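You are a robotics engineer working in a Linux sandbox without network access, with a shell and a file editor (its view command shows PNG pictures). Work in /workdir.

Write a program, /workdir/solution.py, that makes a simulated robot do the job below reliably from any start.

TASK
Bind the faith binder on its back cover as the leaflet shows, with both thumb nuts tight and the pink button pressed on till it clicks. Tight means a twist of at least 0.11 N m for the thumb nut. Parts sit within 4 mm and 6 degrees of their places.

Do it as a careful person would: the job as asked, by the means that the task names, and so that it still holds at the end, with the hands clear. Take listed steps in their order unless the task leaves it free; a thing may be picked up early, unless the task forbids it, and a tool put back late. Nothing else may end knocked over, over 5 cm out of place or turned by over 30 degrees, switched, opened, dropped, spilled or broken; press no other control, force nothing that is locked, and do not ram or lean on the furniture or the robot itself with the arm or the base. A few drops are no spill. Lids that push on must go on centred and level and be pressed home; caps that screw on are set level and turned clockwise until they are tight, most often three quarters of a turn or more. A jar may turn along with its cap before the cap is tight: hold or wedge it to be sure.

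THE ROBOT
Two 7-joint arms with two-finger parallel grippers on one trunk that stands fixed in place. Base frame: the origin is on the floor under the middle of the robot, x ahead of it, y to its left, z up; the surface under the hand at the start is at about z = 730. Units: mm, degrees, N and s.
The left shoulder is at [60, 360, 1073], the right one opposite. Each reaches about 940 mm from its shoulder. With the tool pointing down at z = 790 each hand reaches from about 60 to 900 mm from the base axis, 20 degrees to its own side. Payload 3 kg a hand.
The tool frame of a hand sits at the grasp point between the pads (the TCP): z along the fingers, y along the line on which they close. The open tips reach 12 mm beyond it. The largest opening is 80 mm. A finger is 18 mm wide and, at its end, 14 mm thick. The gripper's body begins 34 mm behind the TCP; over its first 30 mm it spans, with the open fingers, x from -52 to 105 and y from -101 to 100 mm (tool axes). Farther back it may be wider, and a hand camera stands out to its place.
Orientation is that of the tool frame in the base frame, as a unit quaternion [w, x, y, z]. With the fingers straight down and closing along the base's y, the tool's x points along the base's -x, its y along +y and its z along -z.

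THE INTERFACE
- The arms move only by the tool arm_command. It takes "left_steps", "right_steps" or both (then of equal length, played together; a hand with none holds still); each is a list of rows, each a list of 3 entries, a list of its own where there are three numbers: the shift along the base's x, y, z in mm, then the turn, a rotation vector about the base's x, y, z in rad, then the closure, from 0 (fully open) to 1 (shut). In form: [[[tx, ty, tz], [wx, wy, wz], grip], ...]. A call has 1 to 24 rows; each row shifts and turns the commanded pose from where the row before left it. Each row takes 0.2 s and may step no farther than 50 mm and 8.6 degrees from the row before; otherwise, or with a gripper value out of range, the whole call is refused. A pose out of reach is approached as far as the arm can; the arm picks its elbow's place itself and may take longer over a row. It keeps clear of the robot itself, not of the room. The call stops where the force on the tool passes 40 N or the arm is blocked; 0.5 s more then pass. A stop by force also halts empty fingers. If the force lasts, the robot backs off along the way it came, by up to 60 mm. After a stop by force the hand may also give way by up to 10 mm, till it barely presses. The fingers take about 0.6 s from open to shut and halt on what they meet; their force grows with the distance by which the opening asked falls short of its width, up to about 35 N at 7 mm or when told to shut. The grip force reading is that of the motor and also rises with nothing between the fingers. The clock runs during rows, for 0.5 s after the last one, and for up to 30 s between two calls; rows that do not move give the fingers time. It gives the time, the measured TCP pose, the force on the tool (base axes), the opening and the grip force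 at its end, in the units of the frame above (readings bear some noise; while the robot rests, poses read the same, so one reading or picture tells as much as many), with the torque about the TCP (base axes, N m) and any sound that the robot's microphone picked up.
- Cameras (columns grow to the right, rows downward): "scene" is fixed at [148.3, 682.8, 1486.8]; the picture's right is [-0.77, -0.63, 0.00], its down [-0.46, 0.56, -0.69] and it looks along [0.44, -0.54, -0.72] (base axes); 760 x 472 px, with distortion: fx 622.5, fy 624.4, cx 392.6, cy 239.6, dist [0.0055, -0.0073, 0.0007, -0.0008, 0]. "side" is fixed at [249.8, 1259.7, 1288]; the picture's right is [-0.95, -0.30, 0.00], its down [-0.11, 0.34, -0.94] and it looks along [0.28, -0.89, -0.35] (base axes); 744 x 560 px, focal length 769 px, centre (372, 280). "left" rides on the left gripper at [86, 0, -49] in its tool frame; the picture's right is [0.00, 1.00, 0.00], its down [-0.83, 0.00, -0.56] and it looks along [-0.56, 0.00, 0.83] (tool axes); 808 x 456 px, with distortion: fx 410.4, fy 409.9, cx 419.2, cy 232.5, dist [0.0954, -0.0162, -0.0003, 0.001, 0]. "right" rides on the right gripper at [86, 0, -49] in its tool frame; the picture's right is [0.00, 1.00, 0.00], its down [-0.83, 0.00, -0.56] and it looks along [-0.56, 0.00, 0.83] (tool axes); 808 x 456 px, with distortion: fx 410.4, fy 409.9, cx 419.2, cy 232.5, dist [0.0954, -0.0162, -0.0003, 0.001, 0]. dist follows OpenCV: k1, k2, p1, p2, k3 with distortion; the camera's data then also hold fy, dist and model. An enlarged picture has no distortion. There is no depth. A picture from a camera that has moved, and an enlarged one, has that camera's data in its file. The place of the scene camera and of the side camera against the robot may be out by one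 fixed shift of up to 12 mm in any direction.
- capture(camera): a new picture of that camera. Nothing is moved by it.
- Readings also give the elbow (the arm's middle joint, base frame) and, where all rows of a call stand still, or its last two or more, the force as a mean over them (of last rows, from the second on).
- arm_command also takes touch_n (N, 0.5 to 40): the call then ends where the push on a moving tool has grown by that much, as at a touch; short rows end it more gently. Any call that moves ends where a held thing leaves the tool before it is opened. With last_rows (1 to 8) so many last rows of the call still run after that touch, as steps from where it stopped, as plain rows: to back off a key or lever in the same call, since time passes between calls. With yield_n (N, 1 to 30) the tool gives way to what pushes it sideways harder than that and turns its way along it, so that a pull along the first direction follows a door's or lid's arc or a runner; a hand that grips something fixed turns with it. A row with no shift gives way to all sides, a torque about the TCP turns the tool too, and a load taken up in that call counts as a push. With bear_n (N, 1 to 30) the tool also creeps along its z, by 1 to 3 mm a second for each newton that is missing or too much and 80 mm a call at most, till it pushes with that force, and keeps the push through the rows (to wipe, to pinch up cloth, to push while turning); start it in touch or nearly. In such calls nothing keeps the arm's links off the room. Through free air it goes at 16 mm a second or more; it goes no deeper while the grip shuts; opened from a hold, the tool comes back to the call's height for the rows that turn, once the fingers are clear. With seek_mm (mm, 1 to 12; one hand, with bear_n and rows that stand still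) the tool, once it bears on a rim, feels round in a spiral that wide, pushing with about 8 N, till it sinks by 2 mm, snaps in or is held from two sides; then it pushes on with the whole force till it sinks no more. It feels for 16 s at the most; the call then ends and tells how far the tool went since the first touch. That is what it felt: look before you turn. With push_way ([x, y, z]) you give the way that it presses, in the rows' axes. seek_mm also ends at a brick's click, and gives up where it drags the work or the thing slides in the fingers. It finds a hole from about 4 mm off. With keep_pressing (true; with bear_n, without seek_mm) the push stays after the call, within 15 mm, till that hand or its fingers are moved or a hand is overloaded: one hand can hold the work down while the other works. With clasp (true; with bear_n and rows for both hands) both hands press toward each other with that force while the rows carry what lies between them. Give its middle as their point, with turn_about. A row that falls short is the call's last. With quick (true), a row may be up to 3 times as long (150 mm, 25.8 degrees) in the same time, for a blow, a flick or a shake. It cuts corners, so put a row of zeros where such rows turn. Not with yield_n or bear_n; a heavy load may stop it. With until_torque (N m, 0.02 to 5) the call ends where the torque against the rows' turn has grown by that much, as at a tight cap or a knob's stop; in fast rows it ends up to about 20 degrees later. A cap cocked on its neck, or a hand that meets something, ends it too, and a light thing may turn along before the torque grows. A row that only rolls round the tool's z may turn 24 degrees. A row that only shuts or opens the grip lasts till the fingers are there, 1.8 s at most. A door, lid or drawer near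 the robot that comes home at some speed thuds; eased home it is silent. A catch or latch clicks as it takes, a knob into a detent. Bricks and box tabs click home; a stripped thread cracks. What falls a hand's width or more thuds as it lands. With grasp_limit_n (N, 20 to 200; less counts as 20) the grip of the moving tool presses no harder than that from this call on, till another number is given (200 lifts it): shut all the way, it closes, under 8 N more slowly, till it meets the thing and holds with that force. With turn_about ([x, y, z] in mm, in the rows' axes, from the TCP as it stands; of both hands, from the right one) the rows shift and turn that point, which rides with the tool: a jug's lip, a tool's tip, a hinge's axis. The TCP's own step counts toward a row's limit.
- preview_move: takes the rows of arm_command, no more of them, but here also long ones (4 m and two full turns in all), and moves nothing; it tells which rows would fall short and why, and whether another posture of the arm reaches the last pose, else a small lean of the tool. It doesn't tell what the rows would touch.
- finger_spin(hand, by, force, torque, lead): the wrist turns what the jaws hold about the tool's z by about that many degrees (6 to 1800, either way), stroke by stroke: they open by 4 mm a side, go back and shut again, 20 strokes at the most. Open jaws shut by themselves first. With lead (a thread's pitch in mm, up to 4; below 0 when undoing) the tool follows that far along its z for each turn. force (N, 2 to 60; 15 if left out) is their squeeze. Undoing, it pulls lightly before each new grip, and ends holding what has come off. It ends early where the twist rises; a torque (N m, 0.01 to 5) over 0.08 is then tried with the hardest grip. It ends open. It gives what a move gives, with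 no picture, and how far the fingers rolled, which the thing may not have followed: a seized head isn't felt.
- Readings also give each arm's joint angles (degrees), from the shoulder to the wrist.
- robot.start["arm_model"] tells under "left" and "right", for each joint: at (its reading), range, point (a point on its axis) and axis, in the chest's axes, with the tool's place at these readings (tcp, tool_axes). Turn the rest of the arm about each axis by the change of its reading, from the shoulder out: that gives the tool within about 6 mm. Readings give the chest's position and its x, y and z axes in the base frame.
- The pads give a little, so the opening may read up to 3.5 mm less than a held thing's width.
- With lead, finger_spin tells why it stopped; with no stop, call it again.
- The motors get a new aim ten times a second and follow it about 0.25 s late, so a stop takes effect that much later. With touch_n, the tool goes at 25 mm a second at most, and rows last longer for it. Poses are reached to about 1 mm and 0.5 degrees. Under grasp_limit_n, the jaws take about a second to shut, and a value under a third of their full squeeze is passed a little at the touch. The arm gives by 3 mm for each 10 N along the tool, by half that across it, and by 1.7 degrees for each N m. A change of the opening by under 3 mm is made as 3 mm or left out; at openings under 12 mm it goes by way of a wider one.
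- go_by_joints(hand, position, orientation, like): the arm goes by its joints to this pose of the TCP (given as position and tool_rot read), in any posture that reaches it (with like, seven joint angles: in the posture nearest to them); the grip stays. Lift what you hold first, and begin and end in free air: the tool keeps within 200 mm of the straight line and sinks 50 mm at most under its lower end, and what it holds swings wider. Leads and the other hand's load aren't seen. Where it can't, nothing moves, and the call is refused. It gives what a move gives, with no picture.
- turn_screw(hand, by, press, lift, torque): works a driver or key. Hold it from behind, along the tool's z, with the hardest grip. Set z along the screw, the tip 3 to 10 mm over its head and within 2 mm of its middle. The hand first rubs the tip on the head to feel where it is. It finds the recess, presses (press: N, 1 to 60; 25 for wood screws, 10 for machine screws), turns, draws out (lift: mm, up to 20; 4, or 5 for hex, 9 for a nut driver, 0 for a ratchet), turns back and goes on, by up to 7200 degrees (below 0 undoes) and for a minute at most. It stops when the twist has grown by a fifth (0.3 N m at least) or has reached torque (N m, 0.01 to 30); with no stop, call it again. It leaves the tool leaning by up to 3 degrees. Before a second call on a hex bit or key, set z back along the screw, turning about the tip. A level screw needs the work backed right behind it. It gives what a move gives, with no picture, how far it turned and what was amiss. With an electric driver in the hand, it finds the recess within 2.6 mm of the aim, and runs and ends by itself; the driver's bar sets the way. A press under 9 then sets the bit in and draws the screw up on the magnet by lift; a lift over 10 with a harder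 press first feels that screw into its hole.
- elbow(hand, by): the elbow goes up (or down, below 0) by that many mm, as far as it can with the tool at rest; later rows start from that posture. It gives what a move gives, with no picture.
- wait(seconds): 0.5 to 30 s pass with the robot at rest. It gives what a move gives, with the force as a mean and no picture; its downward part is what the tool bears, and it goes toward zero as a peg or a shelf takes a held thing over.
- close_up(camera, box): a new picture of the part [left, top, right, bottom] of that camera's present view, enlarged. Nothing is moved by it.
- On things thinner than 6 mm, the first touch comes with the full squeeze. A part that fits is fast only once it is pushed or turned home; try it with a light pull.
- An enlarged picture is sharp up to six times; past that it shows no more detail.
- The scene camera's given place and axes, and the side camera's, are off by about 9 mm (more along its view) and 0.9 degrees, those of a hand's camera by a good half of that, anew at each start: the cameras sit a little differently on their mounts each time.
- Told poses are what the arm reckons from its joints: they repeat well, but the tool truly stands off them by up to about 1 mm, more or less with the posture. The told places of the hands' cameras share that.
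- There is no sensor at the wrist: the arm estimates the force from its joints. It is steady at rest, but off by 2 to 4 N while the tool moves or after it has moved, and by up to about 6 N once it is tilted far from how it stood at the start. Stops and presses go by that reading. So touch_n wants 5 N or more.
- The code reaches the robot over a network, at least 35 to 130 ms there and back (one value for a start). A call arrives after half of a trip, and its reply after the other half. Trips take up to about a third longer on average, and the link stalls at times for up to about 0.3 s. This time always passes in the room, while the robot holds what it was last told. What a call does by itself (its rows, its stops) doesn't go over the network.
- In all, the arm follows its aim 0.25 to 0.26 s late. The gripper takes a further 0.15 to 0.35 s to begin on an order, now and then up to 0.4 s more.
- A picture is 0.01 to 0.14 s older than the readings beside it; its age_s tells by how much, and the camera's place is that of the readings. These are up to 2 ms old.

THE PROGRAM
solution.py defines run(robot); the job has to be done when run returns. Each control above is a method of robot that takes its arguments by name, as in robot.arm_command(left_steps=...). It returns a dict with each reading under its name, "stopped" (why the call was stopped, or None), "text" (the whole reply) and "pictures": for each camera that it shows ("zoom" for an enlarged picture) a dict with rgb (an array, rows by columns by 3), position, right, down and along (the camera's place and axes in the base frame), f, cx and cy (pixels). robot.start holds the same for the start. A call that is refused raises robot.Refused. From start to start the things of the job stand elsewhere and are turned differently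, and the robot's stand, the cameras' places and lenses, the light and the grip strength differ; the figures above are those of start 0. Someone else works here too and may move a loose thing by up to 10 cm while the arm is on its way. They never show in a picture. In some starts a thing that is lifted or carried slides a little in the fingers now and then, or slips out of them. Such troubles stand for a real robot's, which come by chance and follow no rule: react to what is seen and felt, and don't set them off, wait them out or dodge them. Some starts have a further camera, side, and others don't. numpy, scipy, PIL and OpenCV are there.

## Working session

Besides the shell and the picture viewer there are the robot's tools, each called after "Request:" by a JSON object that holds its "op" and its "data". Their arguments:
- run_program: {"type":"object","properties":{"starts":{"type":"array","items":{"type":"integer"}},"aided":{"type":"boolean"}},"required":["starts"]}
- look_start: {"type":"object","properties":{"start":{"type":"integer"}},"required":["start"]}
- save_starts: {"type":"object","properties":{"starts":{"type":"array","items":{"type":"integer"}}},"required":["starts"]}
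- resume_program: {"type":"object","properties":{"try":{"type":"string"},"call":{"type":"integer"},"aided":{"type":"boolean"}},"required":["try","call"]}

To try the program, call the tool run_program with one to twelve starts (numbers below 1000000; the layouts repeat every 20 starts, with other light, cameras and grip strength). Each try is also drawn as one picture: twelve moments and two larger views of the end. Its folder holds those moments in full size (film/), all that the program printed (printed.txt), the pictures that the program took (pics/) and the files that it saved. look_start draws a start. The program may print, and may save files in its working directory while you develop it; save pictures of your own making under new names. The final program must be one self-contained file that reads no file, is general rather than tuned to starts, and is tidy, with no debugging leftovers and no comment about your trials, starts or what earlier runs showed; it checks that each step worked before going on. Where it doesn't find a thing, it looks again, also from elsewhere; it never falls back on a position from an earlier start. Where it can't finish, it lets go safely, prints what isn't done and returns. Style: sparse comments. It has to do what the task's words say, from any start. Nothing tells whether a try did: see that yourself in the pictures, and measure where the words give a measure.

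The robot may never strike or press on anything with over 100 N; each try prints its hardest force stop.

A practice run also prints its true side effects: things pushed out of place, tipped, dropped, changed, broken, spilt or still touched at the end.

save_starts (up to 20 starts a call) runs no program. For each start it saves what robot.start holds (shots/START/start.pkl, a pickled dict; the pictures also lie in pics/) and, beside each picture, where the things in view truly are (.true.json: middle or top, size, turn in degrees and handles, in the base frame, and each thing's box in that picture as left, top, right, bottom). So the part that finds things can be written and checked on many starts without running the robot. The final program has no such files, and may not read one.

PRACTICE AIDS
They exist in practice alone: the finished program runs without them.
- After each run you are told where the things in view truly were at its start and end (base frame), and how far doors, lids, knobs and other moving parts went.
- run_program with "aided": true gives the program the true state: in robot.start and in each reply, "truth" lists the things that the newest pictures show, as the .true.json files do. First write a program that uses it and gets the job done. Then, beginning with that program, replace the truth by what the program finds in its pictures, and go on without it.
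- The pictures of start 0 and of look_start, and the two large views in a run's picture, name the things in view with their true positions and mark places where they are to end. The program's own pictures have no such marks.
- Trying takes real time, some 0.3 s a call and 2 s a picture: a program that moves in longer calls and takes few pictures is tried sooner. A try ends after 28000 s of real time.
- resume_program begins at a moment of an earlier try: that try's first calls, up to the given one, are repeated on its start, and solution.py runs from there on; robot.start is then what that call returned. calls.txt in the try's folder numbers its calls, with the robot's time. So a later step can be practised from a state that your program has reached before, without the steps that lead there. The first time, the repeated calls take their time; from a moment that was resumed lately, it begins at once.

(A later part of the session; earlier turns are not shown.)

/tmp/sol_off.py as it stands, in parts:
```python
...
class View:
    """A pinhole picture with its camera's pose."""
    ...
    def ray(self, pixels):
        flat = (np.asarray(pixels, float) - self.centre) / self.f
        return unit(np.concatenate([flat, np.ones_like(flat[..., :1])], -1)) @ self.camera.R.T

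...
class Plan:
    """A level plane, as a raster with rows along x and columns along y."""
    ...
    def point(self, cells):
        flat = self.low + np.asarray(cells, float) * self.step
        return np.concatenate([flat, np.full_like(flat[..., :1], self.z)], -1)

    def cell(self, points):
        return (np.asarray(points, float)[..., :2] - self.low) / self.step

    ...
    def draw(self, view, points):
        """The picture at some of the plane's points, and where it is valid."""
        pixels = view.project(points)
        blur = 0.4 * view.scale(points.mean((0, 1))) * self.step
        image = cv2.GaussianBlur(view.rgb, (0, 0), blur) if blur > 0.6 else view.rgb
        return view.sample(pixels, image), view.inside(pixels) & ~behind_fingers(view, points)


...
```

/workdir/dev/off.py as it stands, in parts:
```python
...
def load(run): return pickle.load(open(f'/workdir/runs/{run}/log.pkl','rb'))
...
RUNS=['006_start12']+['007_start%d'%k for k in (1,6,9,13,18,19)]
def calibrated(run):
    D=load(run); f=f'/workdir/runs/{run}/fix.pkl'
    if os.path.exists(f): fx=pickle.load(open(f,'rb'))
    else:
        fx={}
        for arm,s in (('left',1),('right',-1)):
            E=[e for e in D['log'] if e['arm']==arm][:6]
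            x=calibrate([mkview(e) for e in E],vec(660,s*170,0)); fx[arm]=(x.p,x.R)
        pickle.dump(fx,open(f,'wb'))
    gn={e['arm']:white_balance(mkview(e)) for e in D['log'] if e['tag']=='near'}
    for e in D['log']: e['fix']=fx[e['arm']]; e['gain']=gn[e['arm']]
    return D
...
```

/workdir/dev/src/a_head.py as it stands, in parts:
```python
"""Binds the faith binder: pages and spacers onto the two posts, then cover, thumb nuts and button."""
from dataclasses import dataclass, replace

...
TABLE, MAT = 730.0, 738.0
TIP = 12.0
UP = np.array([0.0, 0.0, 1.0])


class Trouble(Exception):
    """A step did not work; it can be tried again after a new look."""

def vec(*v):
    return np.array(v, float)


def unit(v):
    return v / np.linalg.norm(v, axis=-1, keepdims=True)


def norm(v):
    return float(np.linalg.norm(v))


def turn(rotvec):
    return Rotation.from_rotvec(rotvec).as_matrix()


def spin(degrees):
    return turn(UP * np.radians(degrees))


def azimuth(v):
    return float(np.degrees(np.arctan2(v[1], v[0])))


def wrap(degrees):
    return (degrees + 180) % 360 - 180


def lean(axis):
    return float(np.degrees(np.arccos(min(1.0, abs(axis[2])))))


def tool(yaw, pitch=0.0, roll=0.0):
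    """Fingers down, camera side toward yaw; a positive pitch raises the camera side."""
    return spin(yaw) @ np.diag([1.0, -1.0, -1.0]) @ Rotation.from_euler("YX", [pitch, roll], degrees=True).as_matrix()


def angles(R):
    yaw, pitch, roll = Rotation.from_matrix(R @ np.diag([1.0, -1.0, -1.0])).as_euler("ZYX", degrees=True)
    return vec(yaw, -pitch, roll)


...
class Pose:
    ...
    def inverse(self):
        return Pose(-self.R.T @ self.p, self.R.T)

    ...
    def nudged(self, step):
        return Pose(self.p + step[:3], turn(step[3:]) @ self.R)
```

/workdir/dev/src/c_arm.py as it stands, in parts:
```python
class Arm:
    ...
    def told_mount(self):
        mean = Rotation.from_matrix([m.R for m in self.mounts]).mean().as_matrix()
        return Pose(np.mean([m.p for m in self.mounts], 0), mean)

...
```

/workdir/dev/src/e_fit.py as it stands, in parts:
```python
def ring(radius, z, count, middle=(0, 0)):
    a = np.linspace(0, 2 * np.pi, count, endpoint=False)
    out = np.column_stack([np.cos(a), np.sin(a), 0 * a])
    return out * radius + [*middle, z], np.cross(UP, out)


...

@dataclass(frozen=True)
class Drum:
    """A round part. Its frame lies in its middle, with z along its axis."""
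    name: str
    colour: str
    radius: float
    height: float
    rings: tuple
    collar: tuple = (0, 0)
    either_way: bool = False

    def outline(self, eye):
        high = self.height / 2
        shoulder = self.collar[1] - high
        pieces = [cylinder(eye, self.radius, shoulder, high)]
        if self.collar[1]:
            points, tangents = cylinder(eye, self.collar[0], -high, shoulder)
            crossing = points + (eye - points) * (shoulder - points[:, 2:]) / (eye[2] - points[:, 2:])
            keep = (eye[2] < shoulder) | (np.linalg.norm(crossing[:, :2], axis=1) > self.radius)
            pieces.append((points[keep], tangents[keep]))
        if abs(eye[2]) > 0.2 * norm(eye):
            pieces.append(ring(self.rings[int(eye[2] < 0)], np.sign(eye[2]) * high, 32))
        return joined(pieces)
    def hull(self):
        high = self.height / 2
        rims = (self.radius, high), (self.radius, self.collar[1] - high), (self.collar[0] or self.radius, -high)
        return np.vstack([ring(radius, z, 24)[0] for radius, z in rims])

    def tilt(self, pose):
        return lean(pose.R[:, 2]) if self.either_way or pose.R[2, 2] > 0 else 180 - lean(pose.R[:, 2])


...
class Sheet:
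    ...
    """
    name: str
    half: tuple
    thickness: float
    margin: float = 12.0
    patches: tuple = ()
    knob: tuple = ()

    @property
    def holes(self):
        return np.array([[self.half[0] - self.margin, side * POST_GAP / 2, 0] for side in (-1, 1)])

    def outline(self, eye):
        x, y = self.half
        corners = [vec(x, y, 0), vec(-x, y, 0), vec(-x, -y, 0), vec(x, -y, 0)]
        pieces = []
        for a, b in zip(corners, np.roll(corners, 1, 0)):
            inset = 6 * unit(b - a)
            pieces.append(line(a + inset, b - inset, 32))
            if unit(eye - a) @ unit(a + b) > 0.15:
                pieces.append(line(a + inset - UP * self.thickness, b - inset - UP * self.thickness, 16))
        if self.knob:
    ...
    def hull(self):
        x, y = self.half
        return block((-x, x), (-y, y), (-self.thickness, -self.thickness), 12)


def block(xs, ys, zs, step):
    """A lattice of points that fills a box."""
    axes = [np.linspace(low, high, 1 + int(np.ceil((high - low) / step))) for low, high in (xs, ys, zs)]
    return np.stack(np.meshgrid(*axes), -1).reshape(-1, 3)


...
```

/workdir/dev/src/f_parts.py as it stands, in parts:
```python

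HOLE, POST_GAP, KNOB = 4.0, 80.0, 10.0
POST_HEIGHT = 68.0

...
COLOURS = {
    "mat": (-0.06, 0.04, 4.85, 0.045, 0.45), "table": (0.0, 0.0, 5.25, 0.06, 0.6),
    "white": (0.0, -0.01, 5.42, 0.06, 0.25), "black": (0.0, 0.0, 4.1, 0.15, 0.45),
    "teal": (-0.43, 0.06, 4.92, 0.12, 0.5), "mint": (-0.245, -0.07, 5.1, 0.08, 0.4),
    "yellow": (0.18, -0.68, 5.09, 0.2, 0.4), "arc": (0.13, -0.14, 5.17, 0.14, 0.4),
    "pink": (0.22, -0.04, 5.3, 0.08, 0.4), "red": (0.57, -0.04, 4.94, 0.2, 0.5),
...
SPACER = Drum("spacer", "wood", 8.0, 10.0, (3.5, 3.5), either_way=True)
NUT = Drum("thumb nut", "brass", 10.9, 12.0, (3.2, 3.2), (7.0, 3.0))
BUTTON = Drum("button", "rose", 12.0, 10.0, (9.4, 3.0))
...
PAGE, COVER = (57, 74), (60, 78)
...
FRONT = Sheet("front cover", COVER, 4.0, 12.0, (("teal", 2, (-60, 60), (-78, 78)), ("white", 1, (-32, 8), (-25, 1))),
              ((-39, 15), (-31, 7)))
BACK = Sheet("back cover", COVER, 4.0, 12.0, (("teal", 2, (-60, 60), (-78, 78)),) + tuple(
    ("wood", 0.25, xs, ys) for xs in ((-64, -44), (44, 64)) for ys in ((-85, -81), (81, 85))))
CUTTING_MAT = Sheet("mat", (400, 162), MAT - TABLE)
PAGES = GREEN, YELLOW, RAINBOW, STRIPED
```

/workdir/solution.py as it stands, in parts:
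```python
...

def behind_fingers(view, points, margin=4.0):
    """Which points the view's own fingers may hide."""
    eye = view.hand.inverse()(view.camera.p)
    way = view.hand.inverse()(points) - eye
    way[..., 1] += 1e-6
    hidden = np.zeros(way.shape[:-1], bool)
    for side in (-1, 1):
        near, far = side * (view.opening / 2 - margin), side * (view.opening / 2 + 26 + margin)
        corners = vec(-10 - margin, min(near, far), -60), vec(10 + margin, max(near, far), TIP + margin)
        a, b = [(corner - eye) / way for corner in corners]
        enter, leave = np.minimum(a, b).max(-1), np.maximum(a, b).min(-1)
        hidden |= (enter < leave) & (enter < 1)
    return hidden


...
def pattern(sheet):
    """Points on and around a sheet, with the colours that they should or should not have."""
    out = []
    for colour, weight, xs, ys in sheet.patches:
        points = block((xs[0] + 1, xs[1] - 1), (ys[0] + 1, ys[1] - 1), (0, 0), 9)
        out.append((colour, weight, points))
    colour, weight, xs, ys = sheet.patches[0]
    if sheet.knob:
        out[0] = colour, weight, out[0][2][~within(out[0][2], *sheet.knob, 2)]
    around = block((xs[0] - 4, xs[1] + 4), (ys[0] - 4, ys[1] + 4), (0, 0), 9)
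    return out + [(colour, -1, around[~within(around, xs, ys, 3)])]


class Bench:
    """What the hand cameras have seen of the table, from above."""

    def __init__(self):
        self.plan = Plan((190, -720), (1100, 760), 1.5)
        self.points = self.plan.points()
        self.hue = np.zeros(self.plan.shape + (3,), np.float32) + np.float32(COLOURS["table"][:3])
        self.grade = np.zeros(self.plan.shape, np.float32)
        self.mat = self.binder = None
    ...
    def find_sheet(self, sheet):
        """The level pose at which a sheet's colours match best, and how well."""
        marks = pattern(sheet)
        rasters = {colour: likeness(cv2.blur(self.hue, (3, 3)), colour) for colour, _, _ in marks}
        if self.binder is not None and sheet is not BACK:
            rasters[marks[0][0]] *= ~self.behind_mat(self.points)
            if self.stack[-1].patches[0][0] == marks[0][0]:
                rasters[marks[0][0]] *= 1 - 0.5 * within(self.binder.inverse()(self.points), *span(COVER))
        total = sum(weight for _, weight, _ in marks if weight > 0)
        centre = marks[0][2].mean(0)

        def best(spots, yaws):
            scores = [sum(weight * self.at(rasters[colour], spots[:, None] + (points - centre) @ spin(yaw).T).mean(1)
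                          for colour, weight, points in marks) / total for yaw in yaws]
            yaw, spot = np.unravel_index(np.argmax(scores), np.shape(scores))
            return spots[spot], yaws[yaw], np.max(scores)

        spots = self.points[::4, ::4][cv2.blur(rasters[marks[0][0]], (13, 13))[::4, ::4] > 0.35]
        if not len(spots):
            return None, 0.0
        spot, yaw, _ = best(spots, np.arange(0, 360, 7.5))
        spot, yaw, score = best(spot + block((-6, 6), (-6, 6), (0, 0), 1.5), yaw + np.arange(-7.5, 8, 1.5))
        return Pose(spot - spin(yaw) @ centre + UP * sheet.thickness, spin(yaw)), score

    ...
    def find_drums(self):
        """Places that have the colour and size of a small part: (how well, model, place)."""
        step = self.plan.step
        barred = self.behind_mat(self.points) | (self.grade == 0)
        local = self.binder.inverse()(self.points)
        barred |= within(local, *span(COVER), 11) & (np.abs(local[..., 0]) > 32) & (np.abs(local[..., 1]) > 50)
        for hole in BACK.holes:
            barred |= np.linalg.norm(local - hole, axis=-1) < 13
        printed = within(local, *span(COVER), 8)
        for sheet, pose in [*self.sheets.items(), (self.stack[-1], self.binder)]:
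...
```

```bash
cd /workdir
python3 - <<'EOF'
p='dev/src/d_calib.py'; s=open(p).read()
old=s[s.index("def behind_fingers"):s.index("def calibrate")]
new='''def behind(eye, points, xs, ys, zs):
    """Which points a box hides from an eye."""
    a, b = [(np.array(corner) - eye) / (points - eye + 1e-6) for corner in zip(xs, ys, zs)]
    enter, leave = np.minimum(a, b).max(-1), np.maximum(a, b).min(-1)
    return (enter < leave) & (enter < 1) & (leave > 0)


def behind_fingers(view, points, margin=4.0):
    eye, points = view.hand.inverse()(view.camera.p), view.hand.inverse()(points)
    ys = vec(view.opening / 2 - margin, view.opening / 2 + 26 + margin)
    return np.any([behind(eye, points, (-10 - margin, 10 + margin), side * ys, (-60, TIP + margin)) for side in (-1, 1)], 0)


'''
s=s.replace(old,new); open(p,'w').write(s)

p='dev/src/e_fit.py'; s=open(p).read()
s=s.replace('''    def tilt(self, pose):
        return lean(pose.R[:, 2]) if self.either_way or pose.R[2, 2] > 0 else 180 - lean(pose.R[:, 2])
''','''    def tilt(self, R):
        return lean(R[:, 2]) if self.either_way or R[2, 2] > 0 else 180 - lean(R[:, 2])

    def attitudes(self):
        tilts = (30, 55, 90) if self.either_way else (30, 55, 90, 130)
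        leaning = [spin(yaw) @ tip(tilt) for tilt in tilts for yaw in range(0, 360, 20)]
        return [np.eye(3), tip(180)][:2 - self.either_way] + leaning

    def footprint(self):
        return np.vstack([ring(radius, 0, 12)[0] for radius in (8, 26)])
''')
s=s.replace('''        return block((-x, x), (-y, y), (-self.thickness, -self.thickness), 12)
''','''        return block((-x, x), (-y, y), (-self.thickness, -self.thickness), 12)

    footprint = hull

    def tilt(self, R):
        return lean(R[:, 2])
''')
open(p,'w').write(s)

p='dev/src/a_head.py'; s=open(p).read()
s=s.replace('''def azimuth(v):''','''def tip(degrees):
    return turn(vec(0, np.radians(degrees), 0))


def azimuth(v):''')
s=s.replace("from dataclasses import dataclass, replace","from dataclasses import dataclass")
s+='''

@dataclass(eq=False)
class Thing:
    model: object
    pose: Pose
'''
open(p,'w').write(s)

p='dev/src/f_parts.py'; s=open(p).read()
s=s.replace("HOLE, POST_GAP, KNOB = 4.0, 80.0, 10.0\nPOST_HEIGHT = 68.0","HOLE, POST_GAP, KNOB = 4.0, 80.0, 10.0\nPOST_TOP = MAT + 72")
open(p,'w').write(s)
EOF
cat > dev/src/g_bench.py <<'EOF'


def hues(rgb):
    red, green, blue = np.moveaxis(np.log(rgb + 12), -1, 0)
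    return np.stack([red - green, blue - green, (red + green + blue) / 3], -1)


def likeness(hue, colour):
    *mean, spread, shade = COLOURS[colour]
    off = (hue - np.float32(mean)) / np.float32([spread, spread, shade])
    return np.exp(-np.sum(off ** 2, -1) ** 1.5)


def within(points, xs, ys, margin=0.0):
    return ((points[..., 0] > xs[0] - margin) & (points[..., 0] < xs[1] + margin)
            & (points[..., 1] > ys[0] - margin) & (points[..., 1] < ys[1] + margin))


def span(half):
    return (-half[0], half[0]), (-half[1], half[1])


def disc(radius):
    cells = np.arange(-int(radius), int(radius) + 1)
    return (np.hypot(*np.meshgrid(cells, cells)) <= radius).astype(np.uint8)


def pattern(sheet):
    """Points on and around a sheet, with the colours that they should or should not have."""
    out = []
    for colour, weight, xs, ys in sheet.patches:
        points = block((xs[0] + 1, xs[1] - 1), (ys[0] + 1, ys[1] - 1), (0, 0), 9)
        out.append((colour, weight, points))
    colour, weight, xs, ys = sheet.patches[0]
    if sheet.knob:
        out[0] = colour, weight, out[0][2][~within(out[0][2], *sheet.knob, 2)]
    around = block((xs[0] - 4, xs[1] + 4), (ys[0] - 4, ys[1] + 4), (0, 0), 9)
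    return out + [(colour, -1, around[~within(around, xs, ys, 3)])]


class Bench:
    """What the hand cameras have seen of the table: a picture from above, the things in it and their heights."""

    def __init__(self):
        self.plan = Plan((190, -720), (1100, 760), 1.5)
        self.points = self.plan.points()
        self.mat = self.binder = self.hue = self.grade = self.relief = None
        self.loose, self.stack, self.top = [], [BACK], MAT + BACK.thickness

    def window(self, points, margin):
        cells = self.plan.cell(points).reshape(-1, 2)
        pad = margin / self.plan.step
        low = np.clip(cells.min(0) - pad, 0, np.array(self.plan.shape) - 2).astype(int)
        high = np.clip(cells.max(0) + pad + 1, low + 2, self.plan.shape).astype(int)
        return np.s_[low[0]:high[0], low[1]:high[1]]

    def at(self, raster, points):
        cells = np.clip(np.rint(self.plan.cell(points)).astype(int), 0, np.array(self.plan.shape) - 1)
        return raster[cells[..., 0], cells[..., 1]]

    def cover(self, points, margin=0.0):
        """The cells under some points' convex hull."""
        part = self.window(points, margin + 3)
        corners = cv2.convexHull(np.rint(8 * (self.plan.cell(points) - [part[0].start, part[1].start])[:, ::-1]).astype(np.int32))
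        mask = cv2.fillConvexPoly(np.zeros(self.points[part].shape[:2], np.uint8), corners, 1, shift=3)
        rows, columns = np.nonzero(cv2.dilate(mask, disc(margin / self.plan.step)))
        return rows + part[0].start, columns + part[1].start

    def boxes(self):
        """The binder as it stands, as boxes in its own frame."""
        high = self.top - self.binder.p[2]
        boxes = [(*span(vec(*COVER) + 7), (-4, max(high, 5)))]
        boxes += [((x - 11, x + 11), (y - 11, y + 11), (0, POST_TOP - self.binder.p[2])) for x, y, _ in BACK.holes]
        return boxes + ([(*self.stack[-1].knob, (0, high + KNOB))] if self.stack[-1].knob else [])

    def compose(self, views):
        """Lays pictures side by side, each where it looks down best."""
        self.hue = np.zeros(self.plan.shape + (3,), np.float32) + np.float32(COLOURS["table"][:3])
        self.grade = np.zeros(self.plan.shape, np.float32)
        surface = self.points.copy()
        if self.binder:
            surface[self.cover(self.binder(BACK.hull())) + (2,)] = self.top + 5
        for view in views:
            rays = view.ray(block((0, view.size[0]), (0, view.size[1]), (0, 0), 200)[:, :2])
            drop = view.camera.p[2] - MAT
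            part = self.window(view.camera.p + rays * drop / np.maximum(-rays[:, 2:], 0.3), 5)
            points = surface[part]
            image, valid = self.plan.draw(view, points)
            if len(self.stack) > 1:
                local = self.binder.inverse()
                valid &= ~np.any([behind(local(view.camera.p), local(points), *box) for box in self.boxes()[:3]], 0)
            distance = np.linalg.norm(points - view.camera.p, axis=-1)
            grade = valid * (drop / distance) ** 2 * np.minimum(1.5, (450 / distance) ** 0.5)
            better = grade > self.grade[part]
            self.hue[part][better], self.grade[part][better] = hues(image)[better], grade[better]

    def find_mat(self):
        mask = (cv2.blur(likeness(self.hue, "mat"), (7, 7)) > 0.55).astype(np.uint8)
        labels, count = ndimage.label(cv2.morphologyEx(mask, cv2.MORPH_OPEN, disc(3)))
        areas = np.bincount(labels.ravel())[1:]
        if not count or areas.max() * self.plan.step ** 2 < 40000:
            raise Trouble("the mat was not found")
        cells = np.argwhere(np.isin(labels, 1 + np.flatnonzero(areas > areas.max() / 5)))
        middle, (a, b), angle = cv2.minAreaRect(cells.astype(np.float32))
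        yaw = 90 + wrap(2 * (angle + (90 if b > a else 0) - 90)) / 2
        return Pose(self.plan.point(middle), spin(yaw))

    def furnish(self, mat):
        """Notes what stands fixed around the mat: the leaflet behind it, the walls, the table's edge."""
        self.mat = mat
        local = mat.inverse()(self.points)
        along, ahead = local[..., 0], -local[..., 1]
        self.ground = np.where(within(local, *span(CUTTING_MAT.half)), MAT, TABLE).astype(np.float32)
        self.leaflet = (np.abs(along) < 225) & (ahead > CUTTING_MAT.half[1] + 4)
        self.fixed = np.where(self.leaflet, np.clip(MAT + 1.75 * (ahead - 172), MAT, 1000), self.ground).astype(np.float32)
        self.fixed[(along < -590) | (ahead > 360)] = 2000
        self.brink = (ahead < -370) | (np.abs(along) > 520)

    def find_sheet(self, sheet):
        """The level pose at which a sheet's colours match best, and how well."""
        marks = pattern(sheet)
        rasters = {colour: likeness(cv2.blur(self.hue, (3, 3)), colour) for colour, _, _ in marks}
        main = rasters[marks[0][0]]
        main[self.leaflet] = 0
        if self.binder and self.stack[-1].patches[0][0] == marks[0][0]:
            main[self.cover(self.binder(BACK.hull()))] *= 0.5
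        total = sum(weight for _, weight, _ in marks if weight > 0)
        centre = marks[0][2].mean(0)

        def best(spots, yaws):
            scores = [sum(weight * self.at(rasters[colour], spots[:, None] + (points - centre) @ spin(yaw).T).mean(1)
                          for colour, weight, points in marks) / total for yaw in yaws]
            yaw, spot = np.unravel_index(np.argmax(scores), np.shape(scores))
            return spots[spot], yaws[yaw], np.max(scores)

        spots = self.points[::4, ::4][cv2.blur(main, (13, 13))[::4, ::4] > 0.35]
        if not len(spots):
            return None, 0.0
        spot, yaw, _ = best(spots, np.arange(0, 360, 7.5))
        spot, yaw, score = best(spot + block((-6, 6), (-6, 6), (0, 0), 1.5), yaw + np.arange(-7.5, 8, 1.5))
        return Pose(spot - spin(yaw) @ centre + UP * sheet.thickness, spin(yaw)), score

    def find_drums(self):
        """Places that have the colour and size of a small part: (how well, model, place)."""
        step = self.plan.step
        barred = self.leaflet | (self.grade == 0)
        local = self.binder.inverse()(self.points)
        if len(self.stack) == 1:
            barred |= within(local, *span(COVER), 11) & (np.abs(local[..., 0]) > 32) & (np.abs(local[..., 1]) > 50)
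        for hole in BACK.holes:
            barred |= np.linalg.norm(local - hole, axis=-1) < 13
        printed = within(local, *span(COVER), 8)
        for sheet in [*self.loose, Thing(self.stack[-1], self.binder)]:
            printed[self.cover(sheet.pose(sheet.model.hull()), 1)] = True
            if sheet.model.knob:
                barred[self.cover(sheet.pose(block(*sheet.model.knob, (0, 0), 99)), 7)] = True
        found = []
        for drum in (SPACER, NUT, BUTTON):
            like = likeness(self.hue, drum.colour)
            if drum is NUT:
                like = np.maximum(like, (self.hue[..., 1] < -0.08) & (self.hue[..., 2] > 5.4) & ~printed)
            inner, gap, outer = (disc(r / step) for r in (drum.radius - 0.5, drum.radius + 6, drum.radius + 11))
            outer = outer - np.pad(gap, (len(outer) - len(gap)) // 2)
            inside, outside = (cv2.filter2D(like.astype(np.float32), -1, k / k.sum()) for k in (inner, outer))
            score = (inside - 1.6 * outside) * ~barred * np.where(printed, 0.4, 1)
            peaks = (score == cv2.dilate(score, disc(drum.radius / step))) & (score > 0.15)
            found += [(value, drum, place) for value, place in zip(score[peaks], self.points[peaks])]
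        kept = []
        for item in sorted(found, key=lambda item: -item[0] * item[1].radius):
            if all(norm(item[2] - other[2]) > 0.75 * (item[1].radius + other[1].radius) for other in kept):
                kept.append(item)
        return kept

    def take_stock(self):
        """Lists the loose parts; fainter likenesses are kept as doubtful, anything else coloured as clutter."""
        self.loose, self.doubtful = [], []
        for sheet in (*PAGES, FRONT):
            pose, score = (None, 0) if sheet in self.stack else self.find_sheet(sheet)
            if score > 0.35:
                self.loose.append(Thing(sheet, pose))
        self.clutter = np.hypot(self.hue[..., 0] + 0.03, self.hue[..., 1] - 0.02) > 0.14
        self.clutter[self.cover(self.binder(BACK.hull()), 22)] = False
        found = sorted(self.find_drums(), key=lambda item: -item[0])
        self.update()
        for score, drum, place in found:
            place = np.r_[place[:2], self.at(self.relief.height, place) + drum.height / 2]
            (self.loose if score > 0.52 else self.doubtful).append(Thing(drum, Pose(place, np.eye(3))))
        for thing in self.loose:
            self.clutter[self.cover(thing.pose(thing.model.hull()), 14)] = False
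        self.clutter = ndimage.binary_opening(self.clutter & ~self.leaflet, disc(2))
        self.update(cluttered=True)

    def update(self, spare=None, cluttered=True):
        """Works out the heights, with one thing left out."""
        height = self.fixed.copy()
        solids = [self.binder(block(*box, 999)) for box in self.boxes()]
        for thing in self.loose:
            if thing is spare:
                continue
            solids.append(thing.pose(thing.model.hull()))
            if isinstance(thing.model, Sheet):
                solids[-1] = solids[-1] + UP * thing.model.thickness
                solids.append(thing.pose(block(*thing.model.knob, (KNOB, KNOB), 99)))
        for points in solids:
            cells = self.cover(points)
            height[cells] = np.maximum(height[cells], points[:, 2].max())
        if cluttered:
            height[self.clutter] = np.maximum(height[self.clutter], MAT + 25)
        bare = (height == self.ground) & (self.grade > 0) & ~self.brink
        self.relief = Relief(height, cv2.dilate(height, disc(1.5)), cv2.dilate(height, disc(6)),
                             cv2.distanceTransform(bare.astype(np.uint8), cv2.DIST_L2, 3) * self.plan.step)

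    def clearance(self, pose, opening, load=None):
        """How high a hand, with what it holds, is above whatever lies under it."""
        shapes = [(fingers(opening), self.relief.near), (HAND, self.relief.wide)]
        if load:
            shapes.append((load.pose(load.model.hull()), self.relief.wide))
        return min(np.min(pose(points)[:, 2] - self.at(height, pose(points))) for points, height in shapes)
EOF
python3 - <<'EOF'
p='/workdir/dev/src/g_bench.py'; s=open(p).read()
s=s.replace("        self.update()\n        for score, drum","        self.update(cluttered=False)\n        for score, drum").replace("self.update(cluttered=True)","self.update()")
s=s.replace('''class Bench:''','''@dataclass
class Relief:
    """Heights as they are, widened by about 2 mm and by 9 mm, and the distance to the nearest obstacle."""
    height: np.ndarray
    near: np.ndarray
    wide: np.ndarray
    room: np.ndarray


class Bench:''')
open(p,'w').write(s)
p='/workdir/dev/src/f_parts.py'; s=open(p).read()
s+='''
# The gripper in its own frame: the body's underside, the camera's, and the wrist.
HAND = np.vstack([block((-52, 38), (-101, 101), (-34, -34), 10), block((38, 105), (-24, 24), (-34, -34), 10),
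                  block((-55, 105), (-45, 45), (-100, -70), 30), block((-70, 70), (-70, 70), (-250, -130), 40)])
FINGER = np.vstack([block((-9, 9), (0, thickness), (z, z), 3) for z, thickness in ((TIP, 14), (0, 17), (-12, 21), (-24, 26))])


def fingers(opening):
    finger = FINGER + [0, opening / 2, 0]
    return np.vstack([finger, finger * [1, -1, 1]])
'''
open(p,'w').write(s)
EOF
cat > dev/src/h_arm.py <<'EOF'


class Arm:
    def __init__(self, robot, name, bench):
        self.robot, self.name, self.bench = robot, name, bench
        self.side = 1 if name == "left" else -1
        self.shoulder = vec(*robot.start["chest position"]) + robot.start["arm_model"][name]["point"][0]
        self.fix, self.gain = Pose(np.zeros(3), np.eye(3)), np.ones(3)
        self.lens = robot.start["pictures"][name]
        self.closure, self.load, self.other, self.parked = 0.0, None, None, False
        self.posts = {}
        self.read(robot.start)
        self.aim = self.pose
        self.mounts = [self.pose.inverse() @ View(self.lens, self.fix, self.gain).told]
        self.told_mount = self.mounts[0]

    def read(self, reply):
        w, *xyz = reply[self.name + "_tool_rot"]
        self.pose = Pose(vec(*reply[self.name + "_position"]), Rotation.from_quat([*xyz, w]).as_matrix())
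        self.width = reply[self.name + "_width"]
        self.force = vec(*reply[self.name + "_wrist_force"])
        self.reply = reply
        return reply

    @property
    def mount(self):
        return self.told_mount @ self.fix

    def wrist(self, pose):
        """How far the wrist is from the shoulder, and about where the last joint stands."""
        flange = pose([0, 0, -207])
        back = self.shoulder - flange
        back[2] += 150
        back = unit(back - back @ pose.R[:, 2] * pose.R[:, 2])
        roll = np.degrees(np.arctan2(back @ pose.R[:, 1], back @ pose.R[:, 0]))
        return norm(flange + 88 * back - self.shoulder), wrap(self.side * roll + 35) - 35

    def strain(self, pose):
        """A cost that grows toward the ends of the reach and of the last joint, and is infinite past them."""
        reach, roll = self.wrist(pose)
        if not (260 < reach < 711 and -200 < roll < 131) or self.side * (pose.p[1] - self.bench.binder.p[1]) < -150:
            return np.inf
        return max(0, reach - 680) + max(0, 330 - reach) + 2 * max(0, roll - 95) + 2 * max(0, -175 - roll) + abs(roll) / 20

    def unwound(self, pose):
        yaw, pitch, roll = angles(pose.R)
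        near = 180 + azimuth(pose.p - self.shoulder) + self.side * self.wrist(pose)[1]
        return vec(near + wrap(yaw - near), pitch, roll)

    def send(self, rows, **options):
        self.parked = False
        rows = [[list(map(float, shift)), list(map(float, rotvec)), self.closure] for shift, rotvec in rows]
        for first in range(0, len(rows), 24):
            batch = rows[first:first + 24]
            reply = self.read(self.robot.arm_command(**{self.name + "_steps": batch}, **options))
            for shift, rotvec, _ in batch:
                self.aim = self.aim.nudged(np.r_[shift, rotvec])
            if reply["stopped"] or norm(self.aim.p - self.pose.p) > 3:
                self.aim = self.pose
                break
        if self.load and self.width < self.load.model.width - 7:
            raise Lost(f"the {self.load.model.name} slipped out of the fingers")
        return reply

    def path(self, first, last, step):
        start, end = self.unwound(first), self.unwound(last)
        count = 1 + int(1.25 * max(norm(last.p - first.p) / step, norm(end - start) / min(7.5, step / 2)))
        share = np.linspace(0, 1, count + 1)
        share = (share + share ** 2 * (3 - 2 * share)) / 2
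        return [Pose(first.p + s * (last.p - first.p), tool(*(start + s * (end - start)))) for s in share]

    def rows(self, stations, step):
        rows = []
        for first, last in zip([self.aim] + stations, stations):
            path = self.path(first, last, step)
            rows += [(b.p - a.p, Rotation.from_matrix(b.R @ a.R.T).as_rotvec()) for a, b in zip(path, path[1:])] + [STILL]
        return rows

    def move(self, *stations, step=45):
        reply = self.send(self.rows(list(stations), 30 if self.load and step > 30 else step))
        goal = stations[-1]
        if norm(goal.p - self.pose.p) > 4 or Rotation.from_matrix(goal.R @ self.pose.R.T).magnitude() > 0.04:
            self.aim = self.pose
            raise Trouble(f"the {self.name} arm did not get there ({reply['stopped']})")

    def feel(self, goal, touch=7.0):
        """Goes straight to a pose, or till it touches something. Returns how far it fell short."""
        reply = self.send(self.rows([goal], 5), touch_n=touch)
        return norm(goal.p - self.pose.p) if reply["stopped"] else 0.0

    def travel(self, goal):
        """Goes to a pose, above whatever is in the way."""
        self.other.park()
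        path = self.path(self.aim, goal, 14)
        floor = [max(pose.p[2] - self.bench.clearance(pose, self.width, self.load) + 12, MAT + 40) for pose in path]
        if all(pose.p[2] >= z for pose, z in zip(path, floor)):
            return self.move(goal)
        if max(floor) > 1080:
            raise Trouble("there is no clear way")
        above = [Pose(np.r_[pose.p[:2], max(pose.p[2], *floor)], pose.R) for pose in (self.aim, goal)]
        self.move(*above[int(above[0].p[2] < self.aim.p[2] + 0.5):], *[goal][:int(above[1].p[2] > goal.p[2])])

    def park(self):
        if self.parked:
            return
        y = self.bench.binder.p[1] + self.side * 380 if self.bench.binder else self.side * 300
        spot = Pose(vec(540, y, 1020), tool(180))
        self.move(*[Pose(np.r_[self.aim.p[:2], 880], self.aim.R)][:int(self.aim.p[2] < 880)], spot)
        if abs(self.reply[self.name + "_joint angles"][2]) > 20:
            self.read(self.robot.elbow(hand=self.name, by=150))
            self.aim = self.pose
        self.parked = True

    def jaws(self, opening, **options):
        self.closure = float(np.clip(1 - opening / 80, 0, 1))
        return self.send([STILL], **options)

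    def release(self, gap=14):
        self.load = None
        self.jaws(self.width + gap)

    def look(self, point=None, field=None):
        """A picture of the whole view, or of a field that many mm high around a point."""
        size = vec(*self.lens["rgb"].shape[1::-1])
        box = np.r_[0, 0, size]
        if point is not None:
            local = (self.pose @ self.mount).inverse()(point)
            flat = local[:2] / local[2]
            pixel = flat * (1 + self.lens.get("dist", [0])[0] * flat @ flat) * self.lens["f"]
            half = size / 2 * np.clip(field * self.lens["f"] / local[2] / size[1], 1 / 6, 1)
            middle = np.clip(pixel + [self.lens["cx"], self.lens["cy"]], half, size - half)
            box = np.r_[middle - half, middle + half]
        reply = self.robot.close_up(camera=self.name, box=[int(round(v)) for v in box])
        view = View(reply["pictures"]["zoom"], self.fix, self.gain)
        if len(self.mounts) < 20:
            self.mounts.append(self.pose.inverse() @ view.told)
            self.told_mount = Pose(np.mean([m.p for m in self.mounts], 0),
                                   Rotation.from_matrix([m.R for m in self.mounts]).mean().as_matrix())
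        view.hand, view.opening = view.told @ self.told_mount.inverse(), self.width
        return view

    def facing(self, point, distance, R):
        """The tool pose at which the camera looks straight at a point."""
        camera = Pose(np.zeros(3), R) @ self.mount
        return Pose(point - camera([0, 0, distance]), R)
EOF
git init -q . 2>/dev/null; printf 'runs\nshots\npics\nstart0\n' > .gitignore; mv dev/src/c_arm.py dev/c_arm_old.py
python3 - <<'EOF'
p='/workdir/dev/src/a_head.py'; s=open(p).read()
s=s.replace('''UP = np.array([0.0, 0.0, 1.0])
''','''UP = np.array([0.0, 0.0, 1.0])
STILL = np.zeros(3), np.zeros(3)
''').replace('''def vec(*v):''','''class Lost(Trouble):
    """A thing is not where it was thought to be."""


def vec(*v):''',1)
open(p,'w').write(s)
p='/workdir/dev/src/e_fit.py'; s=open(p).read()
s=s.replace('''    either_way: bool = False
''','''    either_way: bool = False

    @property
    def width(self):
        return 2 * self.radius
''').replace('''    @property
    def holes(self):''','''    @property
    def width(self):
        return np.ptp(self.knob[1])

    @property
    def holes(self):''')
open(p,'w').write(s)
EOF
which git
```

```text
which: no git in (/usr/local/sbin:/usr/local/bin:/usr/sbin:/usr/bin:/sbin:/bin)
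```

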